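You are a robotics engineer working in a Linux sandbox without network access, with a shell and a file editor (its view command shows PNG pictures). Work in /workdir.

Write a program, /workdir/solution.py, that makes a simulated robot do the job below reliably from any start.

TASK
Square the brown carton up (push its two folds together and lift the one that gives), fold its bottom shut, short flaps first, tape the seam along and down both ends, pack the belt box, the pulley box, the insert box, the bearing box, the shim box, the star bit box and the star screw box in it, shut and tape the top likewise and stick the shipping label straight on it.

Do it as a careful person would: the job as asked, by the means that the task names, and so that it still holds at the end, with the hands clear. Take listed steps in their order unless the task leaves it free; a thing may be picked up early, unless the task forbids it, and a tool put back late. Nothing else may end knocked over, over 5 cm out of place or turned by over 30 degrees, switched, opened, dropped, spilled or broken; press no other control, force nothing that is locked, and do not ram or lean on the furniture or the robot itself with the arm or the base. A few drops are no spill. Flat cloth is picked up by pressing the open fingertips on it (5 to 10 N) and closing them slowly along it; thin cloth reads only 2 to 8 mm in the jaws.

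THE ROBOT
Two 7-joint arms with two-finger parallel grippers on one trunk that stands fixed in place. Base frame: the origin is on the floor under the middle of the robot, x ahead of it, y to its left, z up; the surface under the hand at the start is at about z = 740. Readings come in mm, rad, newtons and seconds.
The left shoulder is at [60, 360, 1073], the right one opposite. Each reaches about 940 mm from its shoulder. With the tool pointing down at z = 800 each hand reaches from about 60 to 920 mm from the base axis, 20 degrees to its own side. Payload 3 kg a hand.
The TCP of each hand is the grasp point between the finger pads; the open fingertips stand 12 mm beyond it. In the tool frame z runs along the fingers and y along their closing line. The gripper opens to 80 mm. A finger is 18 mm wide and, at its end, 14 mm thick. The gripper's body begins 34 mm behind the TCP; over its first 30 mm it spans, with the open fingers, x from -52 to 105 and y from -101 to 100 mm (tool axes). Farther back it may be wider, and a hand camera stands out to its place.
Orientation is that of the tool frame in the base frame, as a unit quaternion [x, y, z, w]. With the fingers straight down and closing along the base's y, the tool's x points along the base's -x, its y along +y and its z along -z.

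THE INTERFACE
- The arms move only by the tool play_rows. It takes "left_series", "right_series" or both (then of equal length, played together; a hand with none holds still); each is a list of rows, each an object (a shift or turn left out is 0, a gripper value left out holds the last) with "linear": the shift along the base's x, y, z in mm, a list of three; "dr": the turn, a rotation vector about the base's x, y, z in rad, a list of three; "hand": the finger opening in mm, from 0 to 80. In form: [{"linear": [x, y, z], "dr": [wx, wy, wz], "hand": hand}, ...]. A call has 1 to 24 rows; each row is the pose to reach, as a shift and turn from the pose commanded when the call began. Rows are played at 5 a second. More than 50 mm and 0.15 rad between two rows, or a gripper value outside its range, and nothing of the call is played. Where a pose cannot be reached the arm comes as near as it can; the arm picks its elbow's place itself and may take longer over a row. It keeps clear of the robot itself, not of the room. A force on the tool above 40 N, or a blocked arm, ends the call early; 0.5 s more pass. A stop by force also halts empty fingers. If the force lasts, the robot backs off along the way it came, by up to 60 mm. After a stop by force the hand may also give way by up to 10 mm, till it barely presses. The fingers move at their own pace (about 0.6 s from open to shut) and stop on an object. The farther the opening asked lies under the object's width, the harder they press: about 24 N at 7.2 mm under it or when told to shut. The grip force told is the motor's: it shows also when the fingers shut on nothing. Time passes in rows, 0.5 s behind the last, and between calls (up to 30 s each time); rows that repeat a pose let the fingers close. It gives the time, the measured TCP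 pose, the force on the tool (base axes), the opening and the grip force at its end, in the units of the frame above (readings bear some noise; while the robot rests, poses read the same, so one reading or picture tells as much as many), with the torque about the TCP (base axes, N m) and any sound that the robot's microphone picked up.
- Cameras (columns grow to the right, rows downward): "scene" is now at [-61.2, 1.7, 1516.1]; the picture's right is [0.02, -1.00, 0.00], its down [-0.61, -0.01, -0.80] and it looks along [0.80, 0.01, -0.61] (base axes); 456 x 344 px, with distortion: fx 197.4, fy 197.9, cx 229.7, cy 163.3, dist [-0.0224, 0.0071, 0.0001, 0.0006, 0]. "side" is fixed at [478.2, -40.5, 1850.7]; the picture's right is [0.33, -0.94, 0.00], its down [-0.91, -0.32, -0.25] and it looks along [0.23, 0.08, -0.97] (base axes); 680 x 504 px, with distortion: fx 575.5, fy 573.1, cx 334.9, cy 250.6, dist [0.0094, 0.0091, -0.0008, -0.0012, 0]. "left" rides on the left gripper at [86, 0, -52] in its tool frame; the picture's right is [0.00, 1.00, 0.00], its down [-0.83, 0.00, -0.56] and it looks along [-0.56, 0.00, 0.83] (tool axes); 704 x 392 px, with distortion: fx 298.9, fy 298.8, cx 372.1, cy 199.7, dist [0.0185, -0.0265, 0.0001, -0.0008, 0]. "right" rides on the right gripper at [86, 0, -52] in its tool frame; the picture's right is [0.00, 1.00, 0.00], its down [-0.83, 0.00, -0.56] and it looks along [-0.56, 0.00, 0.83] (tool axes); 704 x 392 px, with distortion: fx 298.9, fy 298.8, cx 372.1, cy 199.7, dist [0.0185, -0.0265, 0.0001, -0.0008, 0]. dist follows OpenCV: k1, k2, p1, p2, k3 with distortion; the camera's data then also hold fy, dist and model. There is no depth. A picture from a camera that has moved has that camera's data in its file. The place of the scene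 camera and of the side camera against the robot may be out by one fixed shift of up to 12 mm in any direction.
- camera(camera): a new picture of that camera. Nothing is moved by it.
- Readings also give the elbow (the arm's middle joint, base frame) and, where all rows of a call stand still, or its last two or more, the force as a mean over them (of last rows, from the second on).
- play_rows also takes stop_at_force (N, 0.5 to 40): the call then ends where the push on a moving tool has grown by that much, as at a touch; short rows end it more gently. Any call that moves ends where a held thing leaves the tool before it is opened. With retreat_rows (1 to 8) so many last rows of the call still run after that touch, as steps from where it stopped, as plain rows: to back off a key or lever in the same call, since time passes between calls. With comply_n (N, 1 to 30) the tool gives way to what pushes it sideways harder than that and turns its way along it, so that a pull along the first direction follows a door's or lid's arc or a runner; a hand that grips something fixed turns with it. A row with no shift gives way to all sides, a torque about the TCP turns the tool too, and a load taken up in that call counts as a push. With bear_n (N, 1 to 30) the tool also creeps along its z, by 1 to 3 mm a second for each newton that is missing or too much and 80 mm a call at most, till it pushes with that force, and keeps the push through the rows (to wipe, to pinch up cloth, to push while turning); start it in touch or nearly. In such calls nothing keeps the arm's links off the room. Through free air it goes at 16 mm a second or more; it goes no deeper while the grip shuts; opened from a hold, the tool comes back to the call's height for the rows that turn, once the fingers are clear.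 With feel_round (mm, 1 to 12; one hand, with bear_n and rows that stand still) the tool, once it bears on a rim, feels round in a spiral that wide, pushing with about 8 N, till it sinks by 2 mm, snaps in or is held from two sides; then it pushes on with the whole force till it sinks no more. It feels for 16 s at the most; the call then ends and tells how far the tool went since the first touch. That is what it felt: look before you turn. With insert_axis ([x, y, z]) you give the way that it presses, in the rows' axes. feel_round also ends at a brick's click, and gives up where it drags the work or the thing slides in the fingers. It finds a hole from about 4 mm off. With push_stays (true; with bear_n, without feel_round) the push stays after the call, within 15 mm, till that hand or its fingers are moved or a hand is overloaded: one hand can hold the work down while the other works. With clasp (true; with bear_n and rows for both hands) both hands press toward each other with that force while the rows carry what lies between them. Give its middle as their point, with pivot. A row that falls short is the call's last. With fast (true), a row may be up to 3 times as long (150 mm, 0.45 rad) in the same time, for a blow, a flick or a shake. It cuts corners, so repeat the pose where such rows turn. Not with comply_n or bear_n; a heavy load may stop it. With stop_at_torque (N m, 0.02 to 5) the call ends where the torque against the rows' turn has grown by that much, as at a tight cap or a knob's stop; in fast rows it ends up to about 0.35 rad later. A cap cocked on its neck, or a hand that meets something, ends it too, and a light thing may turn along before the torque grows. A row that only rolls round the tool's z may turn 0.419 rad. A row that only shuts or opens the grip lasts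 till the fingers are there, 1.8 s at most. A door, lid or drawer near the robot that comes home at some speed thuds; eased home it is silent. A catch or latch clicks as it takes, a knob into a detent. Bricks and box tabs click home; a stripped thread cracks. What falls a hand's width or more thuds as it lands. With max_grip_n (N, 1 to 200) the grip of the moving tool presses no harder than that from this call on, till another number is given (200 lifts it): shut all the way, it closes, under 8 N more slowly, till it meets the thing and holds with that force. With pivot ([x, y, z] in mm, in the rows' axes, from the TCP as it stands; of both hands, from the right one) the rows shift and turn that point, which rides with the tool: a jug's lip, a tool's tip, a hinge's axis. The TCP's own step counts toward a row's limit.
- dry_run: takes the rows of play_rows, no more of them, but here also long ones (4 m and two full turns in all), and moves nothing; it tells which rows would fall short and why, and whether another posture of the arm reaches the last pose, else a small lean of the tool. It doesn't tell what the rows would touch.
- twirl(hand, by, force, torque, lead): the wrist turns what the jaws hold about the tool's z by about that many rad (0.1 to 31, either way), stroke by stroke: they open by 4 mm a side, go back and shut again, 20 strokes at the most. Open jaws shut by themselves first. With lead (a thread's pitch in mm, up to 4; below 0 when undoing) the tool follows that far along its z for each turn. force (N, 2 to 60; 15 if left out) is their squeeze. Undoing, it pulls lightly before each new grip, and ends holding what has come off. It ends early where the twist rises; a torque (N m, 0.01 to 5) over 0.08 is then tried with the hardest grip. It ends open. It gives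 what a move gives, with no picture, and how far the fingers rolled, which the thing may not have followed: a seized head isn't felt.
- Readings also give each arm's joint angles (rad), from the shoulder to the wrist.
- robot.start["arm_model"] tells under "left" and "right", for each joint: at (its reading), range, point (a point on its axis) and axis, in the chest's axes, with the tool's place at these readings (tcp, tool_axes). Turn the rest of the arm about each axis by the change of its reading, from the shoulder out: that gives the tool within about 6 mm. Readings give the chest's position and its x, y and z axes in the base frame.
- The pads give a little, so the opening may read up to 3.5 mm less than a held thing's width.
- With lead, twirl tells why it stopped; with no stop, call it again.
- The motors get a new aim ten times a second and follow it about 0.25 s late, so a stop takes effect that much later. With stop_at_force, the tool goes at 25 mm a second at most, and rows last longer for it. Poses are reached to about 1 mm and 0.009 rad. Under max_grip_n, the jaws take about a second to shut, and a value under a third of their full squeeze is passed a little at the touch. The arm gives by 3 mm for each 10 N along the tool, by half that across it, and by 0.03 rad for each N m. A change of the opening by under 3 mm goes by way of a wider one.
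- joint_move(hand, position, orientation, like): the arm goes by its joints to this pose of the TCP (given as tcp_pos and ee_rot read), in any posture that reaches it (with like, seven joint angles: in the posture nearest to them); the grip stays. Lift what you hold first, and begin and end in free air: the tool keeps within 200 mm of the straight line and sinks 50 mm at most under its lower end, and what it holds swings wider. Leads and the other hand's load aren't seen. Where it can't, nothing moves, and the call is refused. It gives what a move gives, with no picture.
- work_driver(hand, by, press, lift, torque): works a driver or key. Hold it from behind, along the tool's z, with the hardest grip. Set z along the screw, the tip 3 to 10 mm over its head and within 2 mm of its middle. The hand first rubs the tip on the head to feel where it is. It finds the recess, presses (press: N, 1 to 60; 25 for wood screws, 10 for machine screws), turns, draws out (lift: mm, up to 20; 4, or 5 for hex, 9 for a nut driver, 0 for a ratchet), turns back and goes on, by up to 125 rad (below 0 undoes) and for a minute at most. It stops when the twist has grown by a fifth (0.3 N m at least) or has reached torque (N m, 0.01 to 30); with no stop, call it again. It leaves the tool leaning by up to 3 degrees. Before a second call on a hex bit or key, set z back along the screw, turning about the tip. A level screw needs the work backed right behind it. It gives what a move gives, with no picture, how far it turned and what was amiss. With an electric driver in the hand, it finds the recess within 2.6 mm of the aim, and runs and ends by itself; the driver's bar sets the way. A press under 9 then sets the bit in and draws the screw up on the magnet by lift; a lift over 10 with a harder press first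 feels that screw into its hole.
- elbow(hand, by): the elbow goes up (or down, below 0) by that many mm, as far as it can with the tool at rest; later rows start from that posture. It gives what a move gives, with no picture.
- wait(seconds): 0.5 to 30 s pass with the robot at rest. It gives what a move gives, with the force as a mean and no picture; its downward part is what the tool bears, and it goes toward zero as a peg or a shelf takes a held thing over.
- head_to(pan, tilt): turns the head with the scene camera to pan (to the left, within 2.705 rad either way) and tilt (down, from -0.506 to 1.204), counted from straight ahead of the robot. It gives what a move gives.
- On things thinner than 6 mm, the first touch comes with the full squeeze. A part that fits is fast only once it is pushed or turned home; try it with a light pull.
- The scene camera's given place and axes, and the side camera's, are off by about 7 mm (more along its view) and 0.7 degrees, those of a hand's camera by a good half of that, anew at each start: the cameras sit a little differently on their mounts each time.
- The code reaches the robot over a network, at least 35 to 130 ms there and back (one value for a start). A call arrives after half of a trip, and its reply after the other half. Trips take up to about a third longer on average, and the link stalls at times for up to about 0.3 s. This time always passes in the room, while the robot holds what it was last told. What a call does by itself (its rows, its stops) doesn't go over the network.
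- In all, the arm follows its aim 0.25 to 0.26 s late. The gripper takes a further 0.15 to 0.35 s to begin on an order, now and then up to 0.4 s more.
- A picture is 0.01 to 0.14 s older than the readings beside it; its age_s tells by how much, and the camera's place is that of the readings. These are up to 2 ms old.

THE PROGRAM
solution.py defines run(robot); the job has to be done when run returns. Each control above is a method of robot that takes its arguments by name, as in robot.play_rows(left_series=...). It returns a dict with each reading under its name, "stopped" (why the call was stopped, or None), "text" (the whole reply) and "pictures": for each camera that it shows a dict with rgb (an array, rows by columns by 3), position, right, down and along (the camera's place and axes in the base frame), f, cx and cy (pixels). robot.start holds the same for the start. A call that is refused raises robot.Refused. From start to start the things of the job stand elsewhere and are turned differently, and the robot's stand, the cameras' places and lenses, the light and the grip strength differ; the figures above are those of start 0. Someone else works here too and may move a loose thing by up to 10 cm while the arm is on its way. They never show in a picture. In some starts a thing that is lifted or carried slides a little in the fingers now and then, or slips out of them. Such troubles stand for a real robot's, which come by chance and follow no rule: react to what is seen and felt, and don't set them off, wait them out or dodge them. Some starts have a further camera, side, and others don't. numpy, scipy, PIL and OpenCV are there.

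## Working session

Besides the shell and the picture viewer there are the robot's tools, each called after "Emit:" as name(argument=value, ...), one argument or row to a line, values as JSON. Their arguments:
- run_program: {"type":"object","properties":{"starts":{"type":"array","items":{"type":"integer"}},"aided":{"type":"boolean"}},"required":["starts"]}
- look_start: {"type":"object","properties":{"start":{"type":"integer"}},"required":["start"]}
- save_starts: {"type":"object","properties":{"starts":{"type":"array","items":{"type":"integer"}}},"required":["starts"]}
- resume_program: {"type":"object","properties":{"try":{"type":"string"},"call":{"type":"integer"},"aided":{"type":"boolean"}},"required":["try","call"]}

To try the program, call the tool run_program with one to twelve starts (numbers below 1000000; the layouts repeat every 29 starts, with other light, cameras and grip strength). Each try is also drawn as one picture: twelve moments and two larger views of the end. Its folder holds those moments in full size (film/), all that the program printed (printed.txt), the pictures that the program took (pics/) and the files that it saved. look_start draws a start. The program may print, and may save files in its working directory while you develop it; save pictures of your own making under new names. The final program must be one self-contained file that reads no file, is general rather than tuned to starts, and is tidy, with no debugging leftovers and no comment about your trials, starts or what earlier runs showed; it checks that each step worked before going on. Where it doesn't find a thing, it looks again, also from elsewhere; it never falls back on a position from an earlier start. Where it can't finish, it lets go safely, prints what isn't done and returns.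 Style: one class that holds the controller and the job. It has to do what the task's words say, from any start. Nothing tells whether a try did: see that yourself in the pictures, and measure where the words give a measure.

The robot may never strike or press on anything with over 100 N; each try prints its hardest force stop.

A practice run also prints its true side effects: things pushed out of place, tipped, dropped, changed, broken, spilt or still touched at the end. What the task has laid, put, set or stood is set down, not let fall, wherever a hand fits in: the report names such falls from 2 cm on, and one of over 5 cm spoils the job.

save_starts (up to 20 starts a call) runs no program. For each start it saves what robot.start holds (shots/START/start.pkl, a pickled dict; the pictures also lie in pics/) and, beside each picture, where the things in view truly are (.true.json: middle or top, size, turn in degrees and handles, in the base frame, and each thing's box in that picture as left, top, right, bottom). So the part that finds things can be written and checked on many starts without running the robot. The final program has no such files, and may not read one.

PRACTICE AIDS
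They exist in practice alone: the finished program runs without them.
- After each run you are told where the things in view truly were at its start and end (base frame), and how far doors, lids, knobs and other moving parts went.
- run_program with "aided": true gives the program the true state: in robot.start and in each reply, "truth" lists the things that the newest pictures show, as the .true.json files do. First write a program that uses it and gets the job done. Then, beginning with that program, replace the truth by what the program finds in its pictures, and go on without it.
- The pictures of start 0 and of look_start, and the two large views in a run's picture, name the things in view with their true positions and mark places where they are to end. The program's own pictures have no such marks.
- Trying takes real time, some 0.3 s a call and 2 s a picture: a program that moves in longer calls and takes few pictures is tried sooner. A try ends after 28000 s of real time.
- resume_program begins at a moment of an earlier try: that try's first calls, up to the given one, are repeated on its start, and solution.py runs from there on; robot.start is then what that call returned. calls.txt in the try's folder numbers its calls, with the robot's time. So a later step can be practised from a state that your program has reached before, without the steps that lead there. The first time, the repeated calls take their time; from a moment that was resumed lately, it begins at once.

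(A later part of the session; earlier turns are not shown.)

View /workdir/runs/075_start7/film.png

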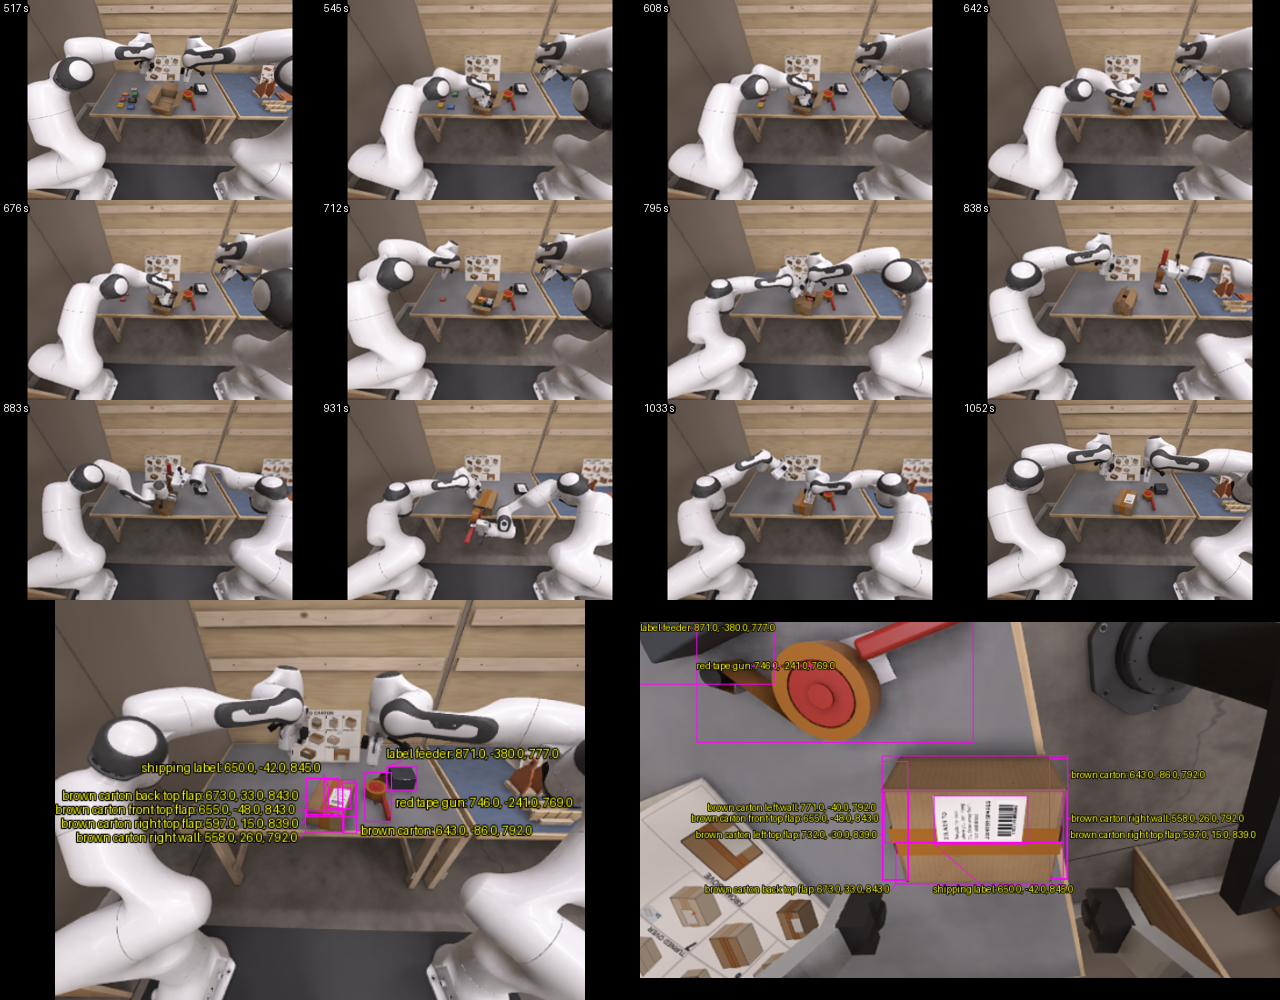

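```bash
cd /workdir && ls runs/075_start7/ runs/075_start7/film runs/075_start7/pics | head -80; grep -n -i "stopped" runs/075_start7/log.txt | cut -c1-400; sed -n '/== 16/,$p' runs/075_start7/log.txt | cut -c1-230
```

```text
runs/075_start7/:
calls.txt
film
film.png
log.txt
pics
printed.txt
solution.py
state100.pkl
state12.pkl
state13.pkl
state14.pkl
state15.pkl
state16.pkl
state17.pkl
v049.pkl
v050.pkl
v051.pkl
v052.pkl
v053.pkl
v054.pkl
v055.pkl
v056.pkl
v057.pkl
v058.pkl
v059.pkl
v060.pkl
v061.pkl
v062.pkl
v063.pkl
v064.pkl
v065.pkl
v066.pkl
v067.pkl

runs/075_start7/film:
00_517s.png
01_545s.png
02_608s.png
03_642s.png
04_676s.png
05_712s.png
06_795s.png
07_838s.png
08_883s.png
09_931s.png
10_1033s.png
11_1052s.png

runs/075_start7/pics:
400_left.json
400_left.png
403_left.json
403_left.png
417_left.json
417_left.png
420_left.json
420_left.png
432_left.json
432_left.png
434_right.json
434_right.png
435_side.json
435_side.png
445_left.json
445_left.png
447_right.json
447_right.png
448_side.json
448_side.png
467_left.json
467_left.png
469_right.json
469_right.png
470_side.json
470_side.png
474_right.json
474_right.png
481_right.json
481_right.png
10:353 reach:253 t692 [805.3 405.3 755. ] F[-1.8 -0.5  1.8] g47.8 | [ 558.9 -400.2 1099.6] F[0.  0.2 0.3] g79.9 Tz-0.05 ['stopped in row 1 (left hand): the force on the tool passed its limit at 40 N (the readings are from after the stop); the commanded pose is now the measured one']
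15:358 pack:979 t704 [674.9  20.4 818.1] F[-0.7  0.   0.8] g27.7 | [ 558.9 -400.2 1099.6] F[-0.7  0.  -0.6] g79.9 Tz-0.00 ["stopped in row 7 (left hand): the force on the tool changed by as much as was asked; the commanded pose now lies on the row's line, as far along as the tool got"]
32:374 pack:979 t732 [656.9 -37.6 830.2] F[1. 0. 1.] g33.7 | [ 559.  -400.3 1099.6] F[-0.2 -0.3 -0.3] g79.9 Tz-0.01 ["stopped in row 7 (left hand): the force on the tool changed by as much as was asked; the commanded pose now lies on the row's line, as far along as the tool got"]
149:497 return_gun:776 t973 [ 684.5  138.1 1009.4] F[-0.3  0.4  0.9] g79.6 | [ 707.3 -259.   769.3] F[ 0.2  0.4 -3.8] g22.0 Tz0.00 ["stopped in row 5 (right hand): the force on the tool changed by as much as was asked; the commanded pose now lies on the row's line, as far along as the tool got"]
== 16 the top's tape
416 take_gun:752 t824 [ 709.   139.5 1064.8] F[-0.4  0.2 -0.4] g80.0 | [ 619.8 -283.8 1101.1] F[0.  1.5 0.1] g80.1 Tz0.03 
417 seek:413 t826 [ 708.6  139.4 1065.2] F[-0.2 -0.6 -0.4] g80.0 | [ 637.7 -271.1  999.4] F[-0.9  1.1  0.9] g69.8 Tz0.01 
418 look:291 t827 [ 709.   139.3 1064.9] F[0.1 0.  0.1] g80.0 | [ 637.9 -271.7  999.2] F[-0.2 -0.2 -0.3] g69.8 Tz-0.03 
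  red tape gun v59 [ 656.9 -260.8    1.7] err [-1.1  0.5 -0.3] m0.98
420 take_gun:756 t829 [ 708.7  139.3 1065.1] F[-0.2  0.   0.3] g80.0 | [ 707.2 -259.7  809.4] F[0.2 1.1 0.2] g69.8 Tz-0.03 
421 reach:253 t831 [ 709.   139.2 1064.9] F[ 0.1  0.9 -1.2] g80.0 | [ 707.9 -259.7  768.1] F[-0.3  1.  -0.2] g69.8 Tz0.03 
422 take_gun:758 t833 [ 709.   139.2 1064.9] F[-0.1 -0.   0.1] g80.0 | [ 707.9 -259.7  768.3] F[0.1 0.1 0. ] g22.3 Tz-0.03 
423 take_gun:761 t838 [ 709.3  139.2 1064.7] F[0.4 0.  0. ] g80.0 | [ 699.2 -271.2 1139.7] F[ 1.1  0.7 -5. ] g22.3 Tz0.09 
424 look:291 t839 [ 709.1  139.3 1064.9] F[ 0.  -0.2  0.1] g80.0 | [ 699.  -271.1 1140.2] F[-0.  -0.  -3.9] g22.3 Tz0.11 
  seat droop -0.3 twist -0.0 [-37.2  17.1  -0.6]
427 tape_seam:849 t844 [638.   -2.5 909.8] F[-0.1 -0.2 -0.4] g69.8 | [ 699.2 -271.  1140.2] F[-0.3  0.2 -4.1] g22.3 Tz0.07 
428 tape_seam:850 t847 [637.5  -0.9 859.2] F[-4.1  3.1 11.3] g30.8 | [ 698.7 -270.9 1140.5] F[-0.2  0.2 -4.1] g22.3 Tz0.10 
429 press:272 t848 [637.5  -0.9 859.2] F[-3.8  2.3 11. ] g30.8 | [ 698.7 -270.9 1140.5] F[ 0.2  0.3 -4.1] g22.3 Tz0.09 
430 press:276 t849 [637.4  -0.9 859.2] F[-1.2  3.  13.5] g30.8 | [ 698.7 -271.  1140.5] F[ 0.  -0.2 -3.8] g22.3 Tz0.06 
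431 press:272 t850 [637.4  -0.9 859.2] F[-1.9  2.5 12.8] g30.8 | [ 698.7 -271.  1140.5] F[-0.  -0.1 -4.1] g22.3 Tz0.11 
432 press:276 t851 [637.5  -0.9 859.1] F[-3.6  4.4 16.1] g30.8 | [ 698.6 -270.9 1140.6] F[ 0.6 -0.2 -3.9] g22.3 Tz0.07 
433 press:272 t852 [637.5  -0.9 859.1] F[-4.4  3.9 15.2] g30.8 | [ 698.6 -270.9 1140.6] F[-0.1 -0.2 -4.3] g22.3 Tz0.07 
434 start_tape:833 t855 [637.6  -1.  859.1] F[-2.2  3.1 14. ] g30.8 | [792.8 -52.7 989.8] F[-0.4  0.1 -4.6] g22.3 Tz0.16 
435 look:291 t856 [637.6  -1.  859.1] F[-2.   3.1 15.1] g30.8 | [792.6 -52.7 989.3] F[ 0.3  0.2 -3.9] g22.3 Tz0.10 
  seat droop 0.5 twist -0.1 [-37.2  17.9  -1.1]
438 start_tape:835 t859 [637.6  -1.  859.1] F[-1.7  2.9 14.8] g30.8 | [792.7 -52.7 989.3] F[-0.1  0.1 -4.3] g22.3 Tz0.10 
439 start_tape:840 t860 [637.6  -1.  859.1] F[-1.7  2.5 14.9] g30.8 | [784.4 -48.4 990. ] F[-0.1  0.  -4.1] g22.3 Tz0.12 
440 start_tape:840 t862 [637.6  -1.  859.1] F[-1.5  2.8 15.1] g30.8 | [782.  -47.6 989.6] F[-0.  -0.1 -4.2] g22.3 Tz0.14 
441 start_tape:840 t863 [637.6  -1.1 859.1] F[-1.5  2.6 14.6] g30.8 | [780.7 -46.7 990.3] F[-0.1  0.1 -4.1] g22.3 Tz0.14 
442 start_tape:840 t865 [637.6  -1.1 859.1] F[-1.9  2.7 14.8] g30.8 | [779.  -46.7 990.1] F[ 0.   0.1 -3.8] g22.3 Tz0.14 
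443 start_tape:840 t866 [637.6  -1.1 859.1] F[-1.4  2.7 14.6] g30.8 | [777.6 -45.7 990.4] F[-0.1  0.3 -4.1] g22.3 Tz0.12 
444 start_tape:840 t868 [637.6  -1.1 859.1] F[-1.6  2.4 14.9] g30.8 | [776.6 -45.8 990.5] F[-0.1 -0.1 -4.5] g22.3 Tz0.16 
445 start_tape:840 t869 [637.6  -1.1 859.1] F[-1.7  2.8 14.8] g30.8 | [775.4 -45.1 990.2] F[ 1.2 -0.4 -3.9] g22.3 Tz-0.16 
446 start_tape:840 t871 [637.6  -1.1 859.1] F[-1.9  2.7 14.9] g30.8 | [774.  -44.9 990.9] F[ 2.1 -0.4 -4. ] g22.3 Tz-0.31 
447 start_tape:840 t872 [637.6  -1.1 859.1] F[-1.8  2.7 14.8] g30.8 | [772.8 -45.2 991.4] F[ 2.8 -0.7 -4.1] g22.3 Tz-0.43 
448 start_tape:840 t874 [637.6  -1.1 859.1] F[-1.7  3.  15. ] g30.8 | [771.4 -45.2 992.2] F[ 3.4 -0.5 -4.5] g22.3 Tz-0.46 
449 start_tape:840 t875 [637.6  -1.1 859.1] F[-1.9  2.8 14.9] g30.8 | [770.6 -45.3 991.6] F[ 3.6 -0.5 -3.9] g22.0 Tz-0.56 
450 start_tape:840 t876 [637.6  -1.1 859.1] F[-1.9  3.  15.1] g30.8 | [769.6 -44.7 992.2] F[ 3.5 -1.  -4.2] g22.1 Tz-0.58 ['heard: rip']
451 start_tape:841 t878 [637.6  -1.1 859.1] F[-1.4  3.5 14.7] g30.8 | [744.7 -36.1 997.2] F[ 3.1 -0.8 -5. ] g22.3 Tz-0.56 
452 start_tape:841 t880 [637.6  -1.1 859.1] F[-1.9  1.3 14.6] g30.8 | [ 723.1  -29.8 1002.7] F[ 3.6 -2.1 -3.8] g22.3 Tz-0.53 ['heard: rip']
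453 start_tape:841 t881 [637.6  -1.1 859.1] F[-1.2  3.1 14.3] g30.8 | [ 714.8  -27.3 1015.2] F[ 2.3  0.4 -2.3] g22.6 Tz-0.38 
454 start_tape:841 t882 [637.6  -1.2 859.1] F[-1.   2.6 14.4] g30.8 | [ 718.1  -27.7 1027.5] F[ 1.7 -1.4 -2.1] g21.8 Tz-0.20 
455 start_tape:841 t883 [637.6  -1.2 859.1] F[-1.7  2.6 14.9] g30.8 | [ 738.2  -34.2 1039.7] F[ 0.   0.  -3.9] g21.8 Tz0.16 
456 start_tape:841 t886 [637.6  -1.2 859.1] F[-1.6  2.4 14.9] g30.8 | [ 760.9  -42.2 1042.2] F[ 0.1 -0.2 -4.2] g21.8 Tz0.10 
457 roll:819 t887 [637.7  -1.2 859.1] F[-1.2  2.2 14.8] g30.8 | [ 760.1  -41.3 1039.1] F[ 0.2 -0.   3.3] g21.8 Tz0.18 ['heard: rip']
458 roll:819 t889 [637.7  -1.2 859.1] F[-0.6  1.9 14.3] g30.8 | [ 741.6  -34.9 1039.1] F[0.8 0.2 3.4] g21.8 Tz-0.06 ['heard: rip']
459 roll:819 t892 [637.7  -1.2 859.1] F[-1.2  2.4 14.3] g30.8 | [ 718.5  -27.6 1039.1] F[ 1.  -0.4  5.8] g21.8 Tz-0.06 ['heard: rip']
460 look:291 t893 [637.7  -1.2 859.1] F[-0.8  2.1 14.3] g30.8 | [ 718.5  -27.7 1039.1] F[ 0.9 -0.5  5.8] g21.8 Tz-0.05 
  seat droop 0.5 twist -0.1 [-38.8  17.3  -1.1]
463 roll:819 t894 [637.7  -1.2 859.1] F[-0.9  2.1 14.3] g30.8 | [ 718.5  -27.7 1039.1] F[ 0.9 -0.3  6. ] g21.8 Tz-0.07 
464 tape_seam:860 t899 [684.   59.1 876. ] F[ 1.2 -0.2 -0.2] g79.6 | [ 718.6  -27.2 1039.1] F[1.1 0.4 6.3] g21.8 Tz0.04 
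465 tape_seam:861 t900 [685.1  58.4 859.7] F[ 0.6 -0.3 11.3] g79.7 | [ 718.5  -27.4 1039.1] F[-0.1 -0.6  5.1] g21.8 Tz0.04 
466 press:272 t902 [685.1  58.4 859.7] F[ 0.1 -0.3 11.1] g79.7 | [ 718.5  -27.4 1039.1] F[ 0.8 -0.3  6. ] g21.8 Tz-0.00 
467 press:276 t902 [685.1  58.4 859.6] F[-4.6  0.9 17.2] g79.7 | [ 718.4  -27.4 1039.1] F[ 0.4 -0.2  6.2] g21.8 Tz-0.01 
468 press:272 t904 [685.1  58.4 859.6] F[-4.3  0.9 16.3] g79.7 | [ 718.3  -27.4 1039.1] F[ 0.8 -0.1  5.7] g21.8 Tz0.01 
469 roll:819 t906 [685.2  58.4 859.6] F[-4.5  1.2 16.3] g79.7 | [ 676.   -13.7 1039. ] F[ 0.9 -0.1  4.6] g21.8 Tz-0.06 ['heard: rip']
470 roll:819 t910 [685.2  58.4 859.6] F[-4.2  1.2 16.1] g79.7 | [ 627.4    2.8 1039. ] F[ 1.  -0.3  7.7] g21.8 Tz-0.09 ['heard: rip, rip']
471 roll:819 t912 [685.2  58.4 859.6] F[-4.2  0.9 16.5] g79.7 | [ 589.9   14.7 1039.2] F[ 0.8 -0.5  5.9] g21.8 Tz-0.04 ['heard: rip']
472 roll:819 t914 [685.2  58.4 859.6] F[-4.3  1.1 16.1] g79.7 | [ 573.7   18.9 1039.1] F[ 0.7 -0.1  4.8] g21.8 Tz-0.05 ['heard: rip']
473 tape_seam:866 t916 [685.3  58.4 859.6] F[-4.4  0.7 16.7] g79.7 | [ 550.6   27.2 1036.5] F[-0.1  0.5 -4.7] g21.8 Tz0.09 
474 tape_seam:866 t921 [685.4  58.4 859.6] F[-4.4  1.4 17.2] g79.7 | [423.2  69.3 985.1] F[-0.1 -0.5 -4.4] g22.2 Tz0.28 
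475 tape_seam:866 t922 [685.4  58.4 859.6] F[-2.6  1.2 17.5] g79.7 | [417.7  71.  983.3] F[-0.5 -0.4 -5. ] g22.2 Tz0.28 
476 tape_seam:866 t927 [685.5  58.4 859.6] F[-3.3  0.3 17.2] g79.7 | [366.7  87.3 855.2] F[ 0.3 -0.2 -3.9] g22.9 Tz0.25 ['heard: rip']
477 tape_seam:866 t929 [685.5  58.4 859.6] F[-3.2  0.8 16.9] g79.7 | [358.7  89.  839.1] F[ 0.   0.1 -4.2] g22.9 Tz0.26 
478 roll:819 t931 [685.5  58.4 859.6] F[-2.5  0.9 16.6] g79.7 | [366.1  86.4 839.3] F[-0.2  0.  -3.8] g22.9 Tz0.27 
479 roll:819 t932 [685.6  58.4 859.6] F[-2.6  0.8 16.7] g79.7 | [369.5  85.6 838.5] F[-1.8  0.5 -4.1] g22.9 Tz0.26 
480 roll:819 t934 [685.6  58.5 859.5] F[-1.9  0.3 16.4] g79.7 | [369.8  85.6 838.8] F[-6.3  1.4 -3.9] g22.9 Tz0.26 
481 roll:819 t935 [685.6  58.5 859.5] F[-1.7  0.4 16.3] g79.7 | [369.9  85.6 838.7] F[-6.6  1.2 -3.7] g22.9 Tz0.25 
482 roll:819 t937 [685.7  58.5 859.5] F[-1.5  0.1 16.6] g79.7 | [369.9  86.  824.6] F[-4.7  1.4 -3.8] g22.0 Tz0.14 ['heard: rip']
483 roll:819 t938 [685.8  58.5 859.5] F[-1.4  0.1 16.3] g79.7 | [370.   85.9 824.2] F[-5.9  2.  -3.4] g22.0 Tz0.18 
484 roll:819 t940 [686.   58.4 859.5] F[-0.8 -0.2 15.8] g79.7 | [370.9  87.4 808.9] F[-6.4  2.  -3.5] g21.7 Tz0.13 
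485 cut_tape:878 t945 [687.5  58.6 859.3] F[ 4.  -1.8 15.3] g79.6 | [398.9  78.2 898.1] F[-0.2  0.1 -3.9] g23.2 Tz0.26 ['heard: rip, snap, rip']
486 cut_tape:878 t947 [687.4  58.6 859.3] F[ 3.4 -1.7 15.7] g79.6 | [428.   67.4 935.3] F[ 0.2 -0.2 -4.3] g23.2 Tz0.30 
487 cut_tape:878 t950 [687.4  58.6 859.3] F[ 3.4 -1.7 16. ] g79.6 | [449.3  60.2 952.8] F[ 0.   0.1 -4.1] g23.2 Tz0.22 
488 cut_tape:878 t952 [687.4  58.6 859.3] F[ 3.4 -1.5 15.9] g79.6 | [465.1  55.7 963.8] F[ 0.2 -0.  -4.1] g23.2 Tz0.24 
489 cut_tape:878 t954 [687.4  58.6 859.3] F[ 3.4 -1.2 15.9] g79.6 | [478.9  50.6 971.2] F[-0.1  0.  -4.2] g23.2 Tz0.19 
490 cut_tape:878 t955 [687.4  58.6 859.3] F[ 3.4 -1.5 15.5] g79.6 | [488.9  46.8 974. ] F[-1.5  0.4 -4.3] g23.2 Tz0.51 
491 cut_tape:878 t957 [687.4  58.7 859.3] F[ 3.8 -1.1 15.4] g79.6 | [500.1  44.  978.1] F[-3.4  0.3 -3.2] g23.2 Tz0.67 ['heard: snap']
492 cut_tape:879 t960 [687.3  58.7 859.3] F[ 3.4 -1.8 16.8] g79.6 | [434.3  65.  976. ] F[-0.6  0.1 -2.8] g23.7 Tz0.21 
493 cut_tape:880 t962 [ 684.5  138.1 1009.7] F[0.2 0.3 0.5] g79.6 | [434.5  65.2 976. ] F[-1.   0.2 -4.7] g23.0 Tz0.17 
494 cut_tape:881 t964 [ 684.6  138.2 1009.4] F[ 0.3 -0.9 -0.2] g79.6 | [ 489.4   46.3 1137.6] F[ 0.3  0.4 -3.5] g22.0 Tz0.09 
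495 return_gun:775 t969 [ 684.6  138.2 1009.4] F[ 0.   0.  -1.4] g79.6 | [ 694.6 -261.4  888.1] F[ 0.   0.3 -4.5] g22.0 Tz0.18 
496 return_gun:775 t971 [ 684.5  138.  1009.4] F[ 0.  -0.7 -0.4] g79.6 | [ 708.5 -258.6  783.5] F[-0.3 -0.5 -4.9] g22.0 Tz0.02 
497 return_gun:776 t973 [ 684.5  138.1 1009.4] F[-0.3  0.4  0.9] g79.6 | [ 707.3 -259.   769.3] F[ 0.2  0.4 -3.8] g22.0 Tz0.00 ["stopped in row 5 (right hand): the force on the tool changed by as much as was asked; the commanded p
498 return_gun:777 t974 [ 684.5  138.2 1009.4] F[ 0.2  0.1 -0. ] g79.6 | [ 707.7 -259.4  769.3] F[-0.2  0.2 -0.7] g60.1 Tz-0.01 
499 return_gun:779 t977 [ 684.4  138.2 1009.5] F[-0.9 -0.6 -1. ] g79.6 | [ 708.6 -263.7 1103. ] F[-0.3 -0.2  0.2] g60.1 Tz0.01 
500 watch:625 t979 [ 710.8  138.6 1066.6] F[ 0.  -0.2 -0.5] g79.6 | [ 614.8 -154.8 1067.4] F[ 0.2  0.1 -0.1] g79.8 Tz0.03 
501 look:291 t980 [ 710.5  138.9 1066.7] F[0.  0.1 0.2] g79.6 | [ 614.7 -155.1 1067.5] F[-0.1 -0.5 -0.2] g79.8 Tz0.01 
503 look:291 t982 [ 710.5  138.9 1066.7] F[ 0.  -0.1  0.1] g79.6 | [ 614.7 -155.1 1067.5] F[0.2 0.1 0.3] g79.8 Tz-0.00 
  stand v64 [663.8  -7.8 -17.3] [ 88.9 122.   96.3 111.3] err [-3.2  1.2 -0.3] true [89.8 89.8 90.1 90.1] m0.88
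== 17 the label
506 seek:413 t984 [ 710.5  139.2 1067.1] F[ 0.4  0.3 -0.8] g79.6 | [ 760.2 -348.6 1025.7] F[-0.5 -0.1  0.4] g53.9 Tz0.01 
507 look:291 t985 [ 710.6  139.  1067. ] F[-0.1  0.  -0.2] g79.6 | [ 760.1 -349.5 1025.5] F[-0.1  0.2  0.1] g53.9 Tz-0.03 
  shipping label v65 [ 845.1 -379.5   -0.1] err [ 0.1  0.5 -0.1] m0.96
509 stick_label:996 t989 [ 710.6  139.  1066.7] F[ 0.7  0.9 -0.2] g79.6 | [ 758.7 -379.2  835.8] F[-0.1  0.2  0.1] g53.9 Tz0.03 
510 stick_label:998 t990 [ 710.7  138.6 1066.3] F[-0.4  0.3 -0.4] g79.6 | [ 799.8 -380.4  836.1] F[ 0.4  0.1 -0.9] g53.9 Tz0.00 
511 stick_label:999 t992 [ 710.8  138.8 1066.2] F[-0.1  0.1  0.1] g79.6 | [ 801.4 -380.4  838.3] F[ 0.3 -0.   1.7] g0.3 Tz-0.00 
512 stick_label:1001 t996 [ 710.7  138.7 1066.2] F[ 0.3 -0.6  0.3] g79.6 | [ 749.3 -380.   921.6] F[0.1 0.3 0. ] g0.3 Tz-0.01 
513 stick_label:1008 t998 [ 710.4  138.7 1066.4] F[-0.2  0.  -0.3] g79.6 | [626.1 -33.9 970.5] F[ 0.   0.3 -0.2] g0.3 Tz0.02 
514 stick_label:1010 t1002 [713.9  56.  883.2] F[-0.9  0.   0.7] g59.6 | [626.  -33.8 970.7] F[ 0.3 -0.5 -0.9] g0.3 Tz0.02 
515 stick_label:1011 t1003 [714.8  56.  859.3] F[-0.3 -0.4  4.6] g59.9 | [625.9 -33.5 970.7] F[-0.9 -0.1  0.3] g0.3 Tz0.00 
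516 press:272 t1004 [714.8  56.  859.3] F[-0.8  0.1  4.4] g59.9 | [625.9 -33.5 970.8] F[ 0.2 -0.1  0.1] g0.3 Tz0.00 
517 press:276 t1005 [715.3  55.7 859.1] F[-1.8  2.3  9.7] g60.0 | [625.8 -33.6 970.9] F[0.5 0.  0. ] g0.3 Tz0.00 
518 press:272 t1007 [715.3  55.7 859.1] F[-1.8  1.4 10.2] g60.0 | [625.8 -33.5 970.9] F[-0.2 -0.2 -0.2] g0.3 Tz0.02 
519 stick_label:1013 t1012 [715.5  55.3 859.3] F[-1.   1.3 10.4] g59.7 | [613.2 -32.8 889. ] F[ 0.6 -0.3  0.1] g0.3 Tz-0.02 
520 stick_label:1013 t1013 [715.4  55.1 859.3] F[-0.6  1.4 10.6] g59.7 | [615.2 -32.6 880.6] F[-1.2 -1.   2.6] g0.5 Tz0.05 
521 stick_label:1014 t1015 [715.4  55.1 859.3] F[-1.3  0.6 10.2] g59.7 | [614.8 -32.5 879.5] F[-0.1 -0.1  0.7] g16.4 Tz-0.04 
522 stick_label:1016 t1018 [715.5  55.1 859.3] F[-0.7  1.5 10.1] g59.7 | [581.8 -22.7 925.6] F[-0.5  0.7 -0.6] g16.4 Tz-0.02 
523 stick_label:1017 t1020 [ 746.   151.8 1011.7] F[ 0.2 -0.2 -0.1] g59.4 | [582.  -22.6 925.3] F[ 0.3  0.1 -0.2] g16.4 Tz0.03 
524 stick_label:1020 t1022 [ 746.   151.9 1012. ] F[ 0.1 -0.5  0.8] g59.4 | [687.5 -57.2 860.8] F[-0.4  0.9 -0.5] g0.0 Tz0.04 
525 press:272 t1023 [ 746.1  151.9 1011.9] F[-0.1  0.  -0.1] g59.4 | [687.5 -57.2 860.9] F[ 0.2  0.1 -0.1] g0.0 Tz-0.01 
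526 press:276 t1024 [ 745.9  151.8 1011.9] F[-0.2  0.  -0.4] g59.4 | [687.5 -57.  857.7] F[-0.5 -1.9  3. ] g0.0 Tz0.00 
527 press:272 t1025 [ 745.9  151.8 1011.9] F[ 0.   0.2 -0.2] g59.4 | [687.6 -56.8 857.7] F[-0.3 -1.8  3.4] g0.0 Tz-0.02 
528 press:276 t1026 [ 745.8  151.9 1012. ] F[ 0.5 -0.2 -0.2] g59.4 | [687.8 -56.5 857.6] F[-2.1 -2.   8.6] g0.0 Tz0.01 
529 press:272 t1027 [ 745.8  151.8 1012.1] F[-0.   0.1  0.2] g59.4 | [687.8 -56.5 857.6] F[-2.2 -2.8  8.7] g0.0 Tz0.01 
530 stick_label:1022 t1028 [ 746.1  151.9 1011.8] F[-0.9  1.3 -1. ] g59.4 | [688.6 -56.6 888.7] F[-0.1 -0.1  0.2] g0.0 Tz0.01 
531 stick_label:1020 t1029 [ 746.5  151.3 1012. ] F[ 0.1 -0.6 -0.1] g59.4 | [650.5 -45.5 862.7] F[ 0.3  0.7 -0.3] g0.0 Tz-0.02 
532 press:272 t1031 [ 746.8  151.2 1011.9] F[ 0.1  0.1 -0.3] g59.4 | [650.5 -45.3 862.6] F[-0.1  0.4  0.1] g0.0 Tz-0.01 
533 press:276 t1032 [ 746.7  151.2 1011.9] F[ 0.2  0.6 -0.3] g59.4 | [650.9 -44.4 857.7] F[-1.2 -0.4 -0.2] g0.0 Tz-0.01 
534 press:272 t1033 [ 746.7  151.2 1012. ] F[-0.1 -0.1 -0.2] g59.4 | [650.9 -44.4 857.7] F[-0.2 -0.1  0.7] g0.0 Tz-0.00 
535 press:276 t1034 [ 746.4  151.2 1012.2] F[ 0.6 -0.4  0.2] g59.4 | [650.9 -44.5 857.6] F[-4.6 -1.7 10.4] g0.0 Tz-0.03 
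536 press:272 t1035 [ 746.4  151.3 1012.2] F[-0.1 -0.4  0.1] g59.4 | [650.9 -44.5 857.6] F[-4.9 -1.2 10.1] g0.0 Tz-0.05 
537 press:276 t1036 [ 746.5  151.2 1012.2] F[-0.2 -0.2  0.2] g59.4 | [651.  -44.5 857.6] F[-4.2 -1.1  9.5] g0.0 Tz-0.05 
538 press:272 t1037 [ 746.5  151.2 1012.2] F[-0.1  0.2 -0.1] g59.4 | [651.  -44.5 857.6] F[-4.4 -0.9  8.4] g0.0 Tz-0.02 
539 stick_label:1022 t1038 [ 746.6  151.1 1012.1] F[-0.6  0.6 -0.3] g59.4 | [652.1 -45.2 889. ] F[-0.6  0.9 -0.4] g0.0 Tz0.03 
540 stick_label:1020 t1039 [ 746.5  151.1 1012. ] F[ 0.6  0.8 -0.1] g59.4 | [613.4 -33.4 861.1] F[ 0.  -0.5 -0.2] g0.0 Tz-0.03 
541 press:272 t1040 [ 746.7  151.2 1012. ] F[ 0.1  0.3 -0. ] g59.4 | [613.6 -33.9 860.8] F[-0.1 -0.  -0.1] g0.0 Tz-0.02 
542 press:276 t1041 [ 746.7  151.2 1012. ] F[-0.4  0.6  0.7] g59.4 | [615.6 -34.8 857.7] F[0.1 0.4 3.7] g0.0 Tz-0.02 
543 press:272 t1042 [ 746.7  151.2 1012. ] F[-0.   0.2  0.1] g59.4 | [615.6 -34.8 857.7] F[-0.1 -0.3  3.3] g0.0 Tz-0.00 
544 press:276 t1043 [ 746.5  151.1 1012.2] F[-0.2 -0.3  0.2] g59.4 | [616.1 -34.3 857.6] F[-3.4 -3.3 10.1] g0.0 Tz-0.03 
545 press:272 t1044 [ 746.5  151.2 1012.2] F[-0.1  0.1 -0. ] g59.4 | [616.1 -34.3 857.6] F[-3.8 -3.6  9.4] g0.0 Tz-0.01 
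546 stick_label:1022 t1045 [ 746.9  151.3 1011.9] F[-0.4  0.  -0.3] g59.4 | [615.9 -33.6 887.2] F[-0.3  0.  -0.5] g0.0 Tz-0.01 
547 stick_label:1023 t1046 [ 746.9  151.2 1011.8] F[0.2 0.6 0. ] g59.4 | [ 615.7  -31.7 1001.1] F[0.1 0.2 0. ] g0.0 Tz-0.00 
548 watch:625 t1049 [ 710.4  140.6 1064.2] F[ 0.4 -0.6 -0.6] g79.3 | [ 617.3 -156.1 1067.6] F[-1.  -0.3  0.1] g80.1 Tz0.05 
549 look:291 t1050 [ 710.4  141.  1064.6] F[ 0.1  0.1 -0.2] g79.3 | [ 617.4 -156.2 1067.6] F[-0.1  0.1  0.2] g80.1 Tz-0.01 
551 look:291 t1052 [ 710.4  141.1 1064.6] F[0.3 0.1 0. ] g79.3 | [ 617.3 -156.2 1067.6] F[-0.   0.1 -0. ] g80.1 Tz0.00 
  stand v67 [664.2  -7.6 -17.4] [120.9 122.   96.4  95.7] err [-3.8  0.4 -0.4] true [89.7 89.7 89.9 90. ] m0.86
```

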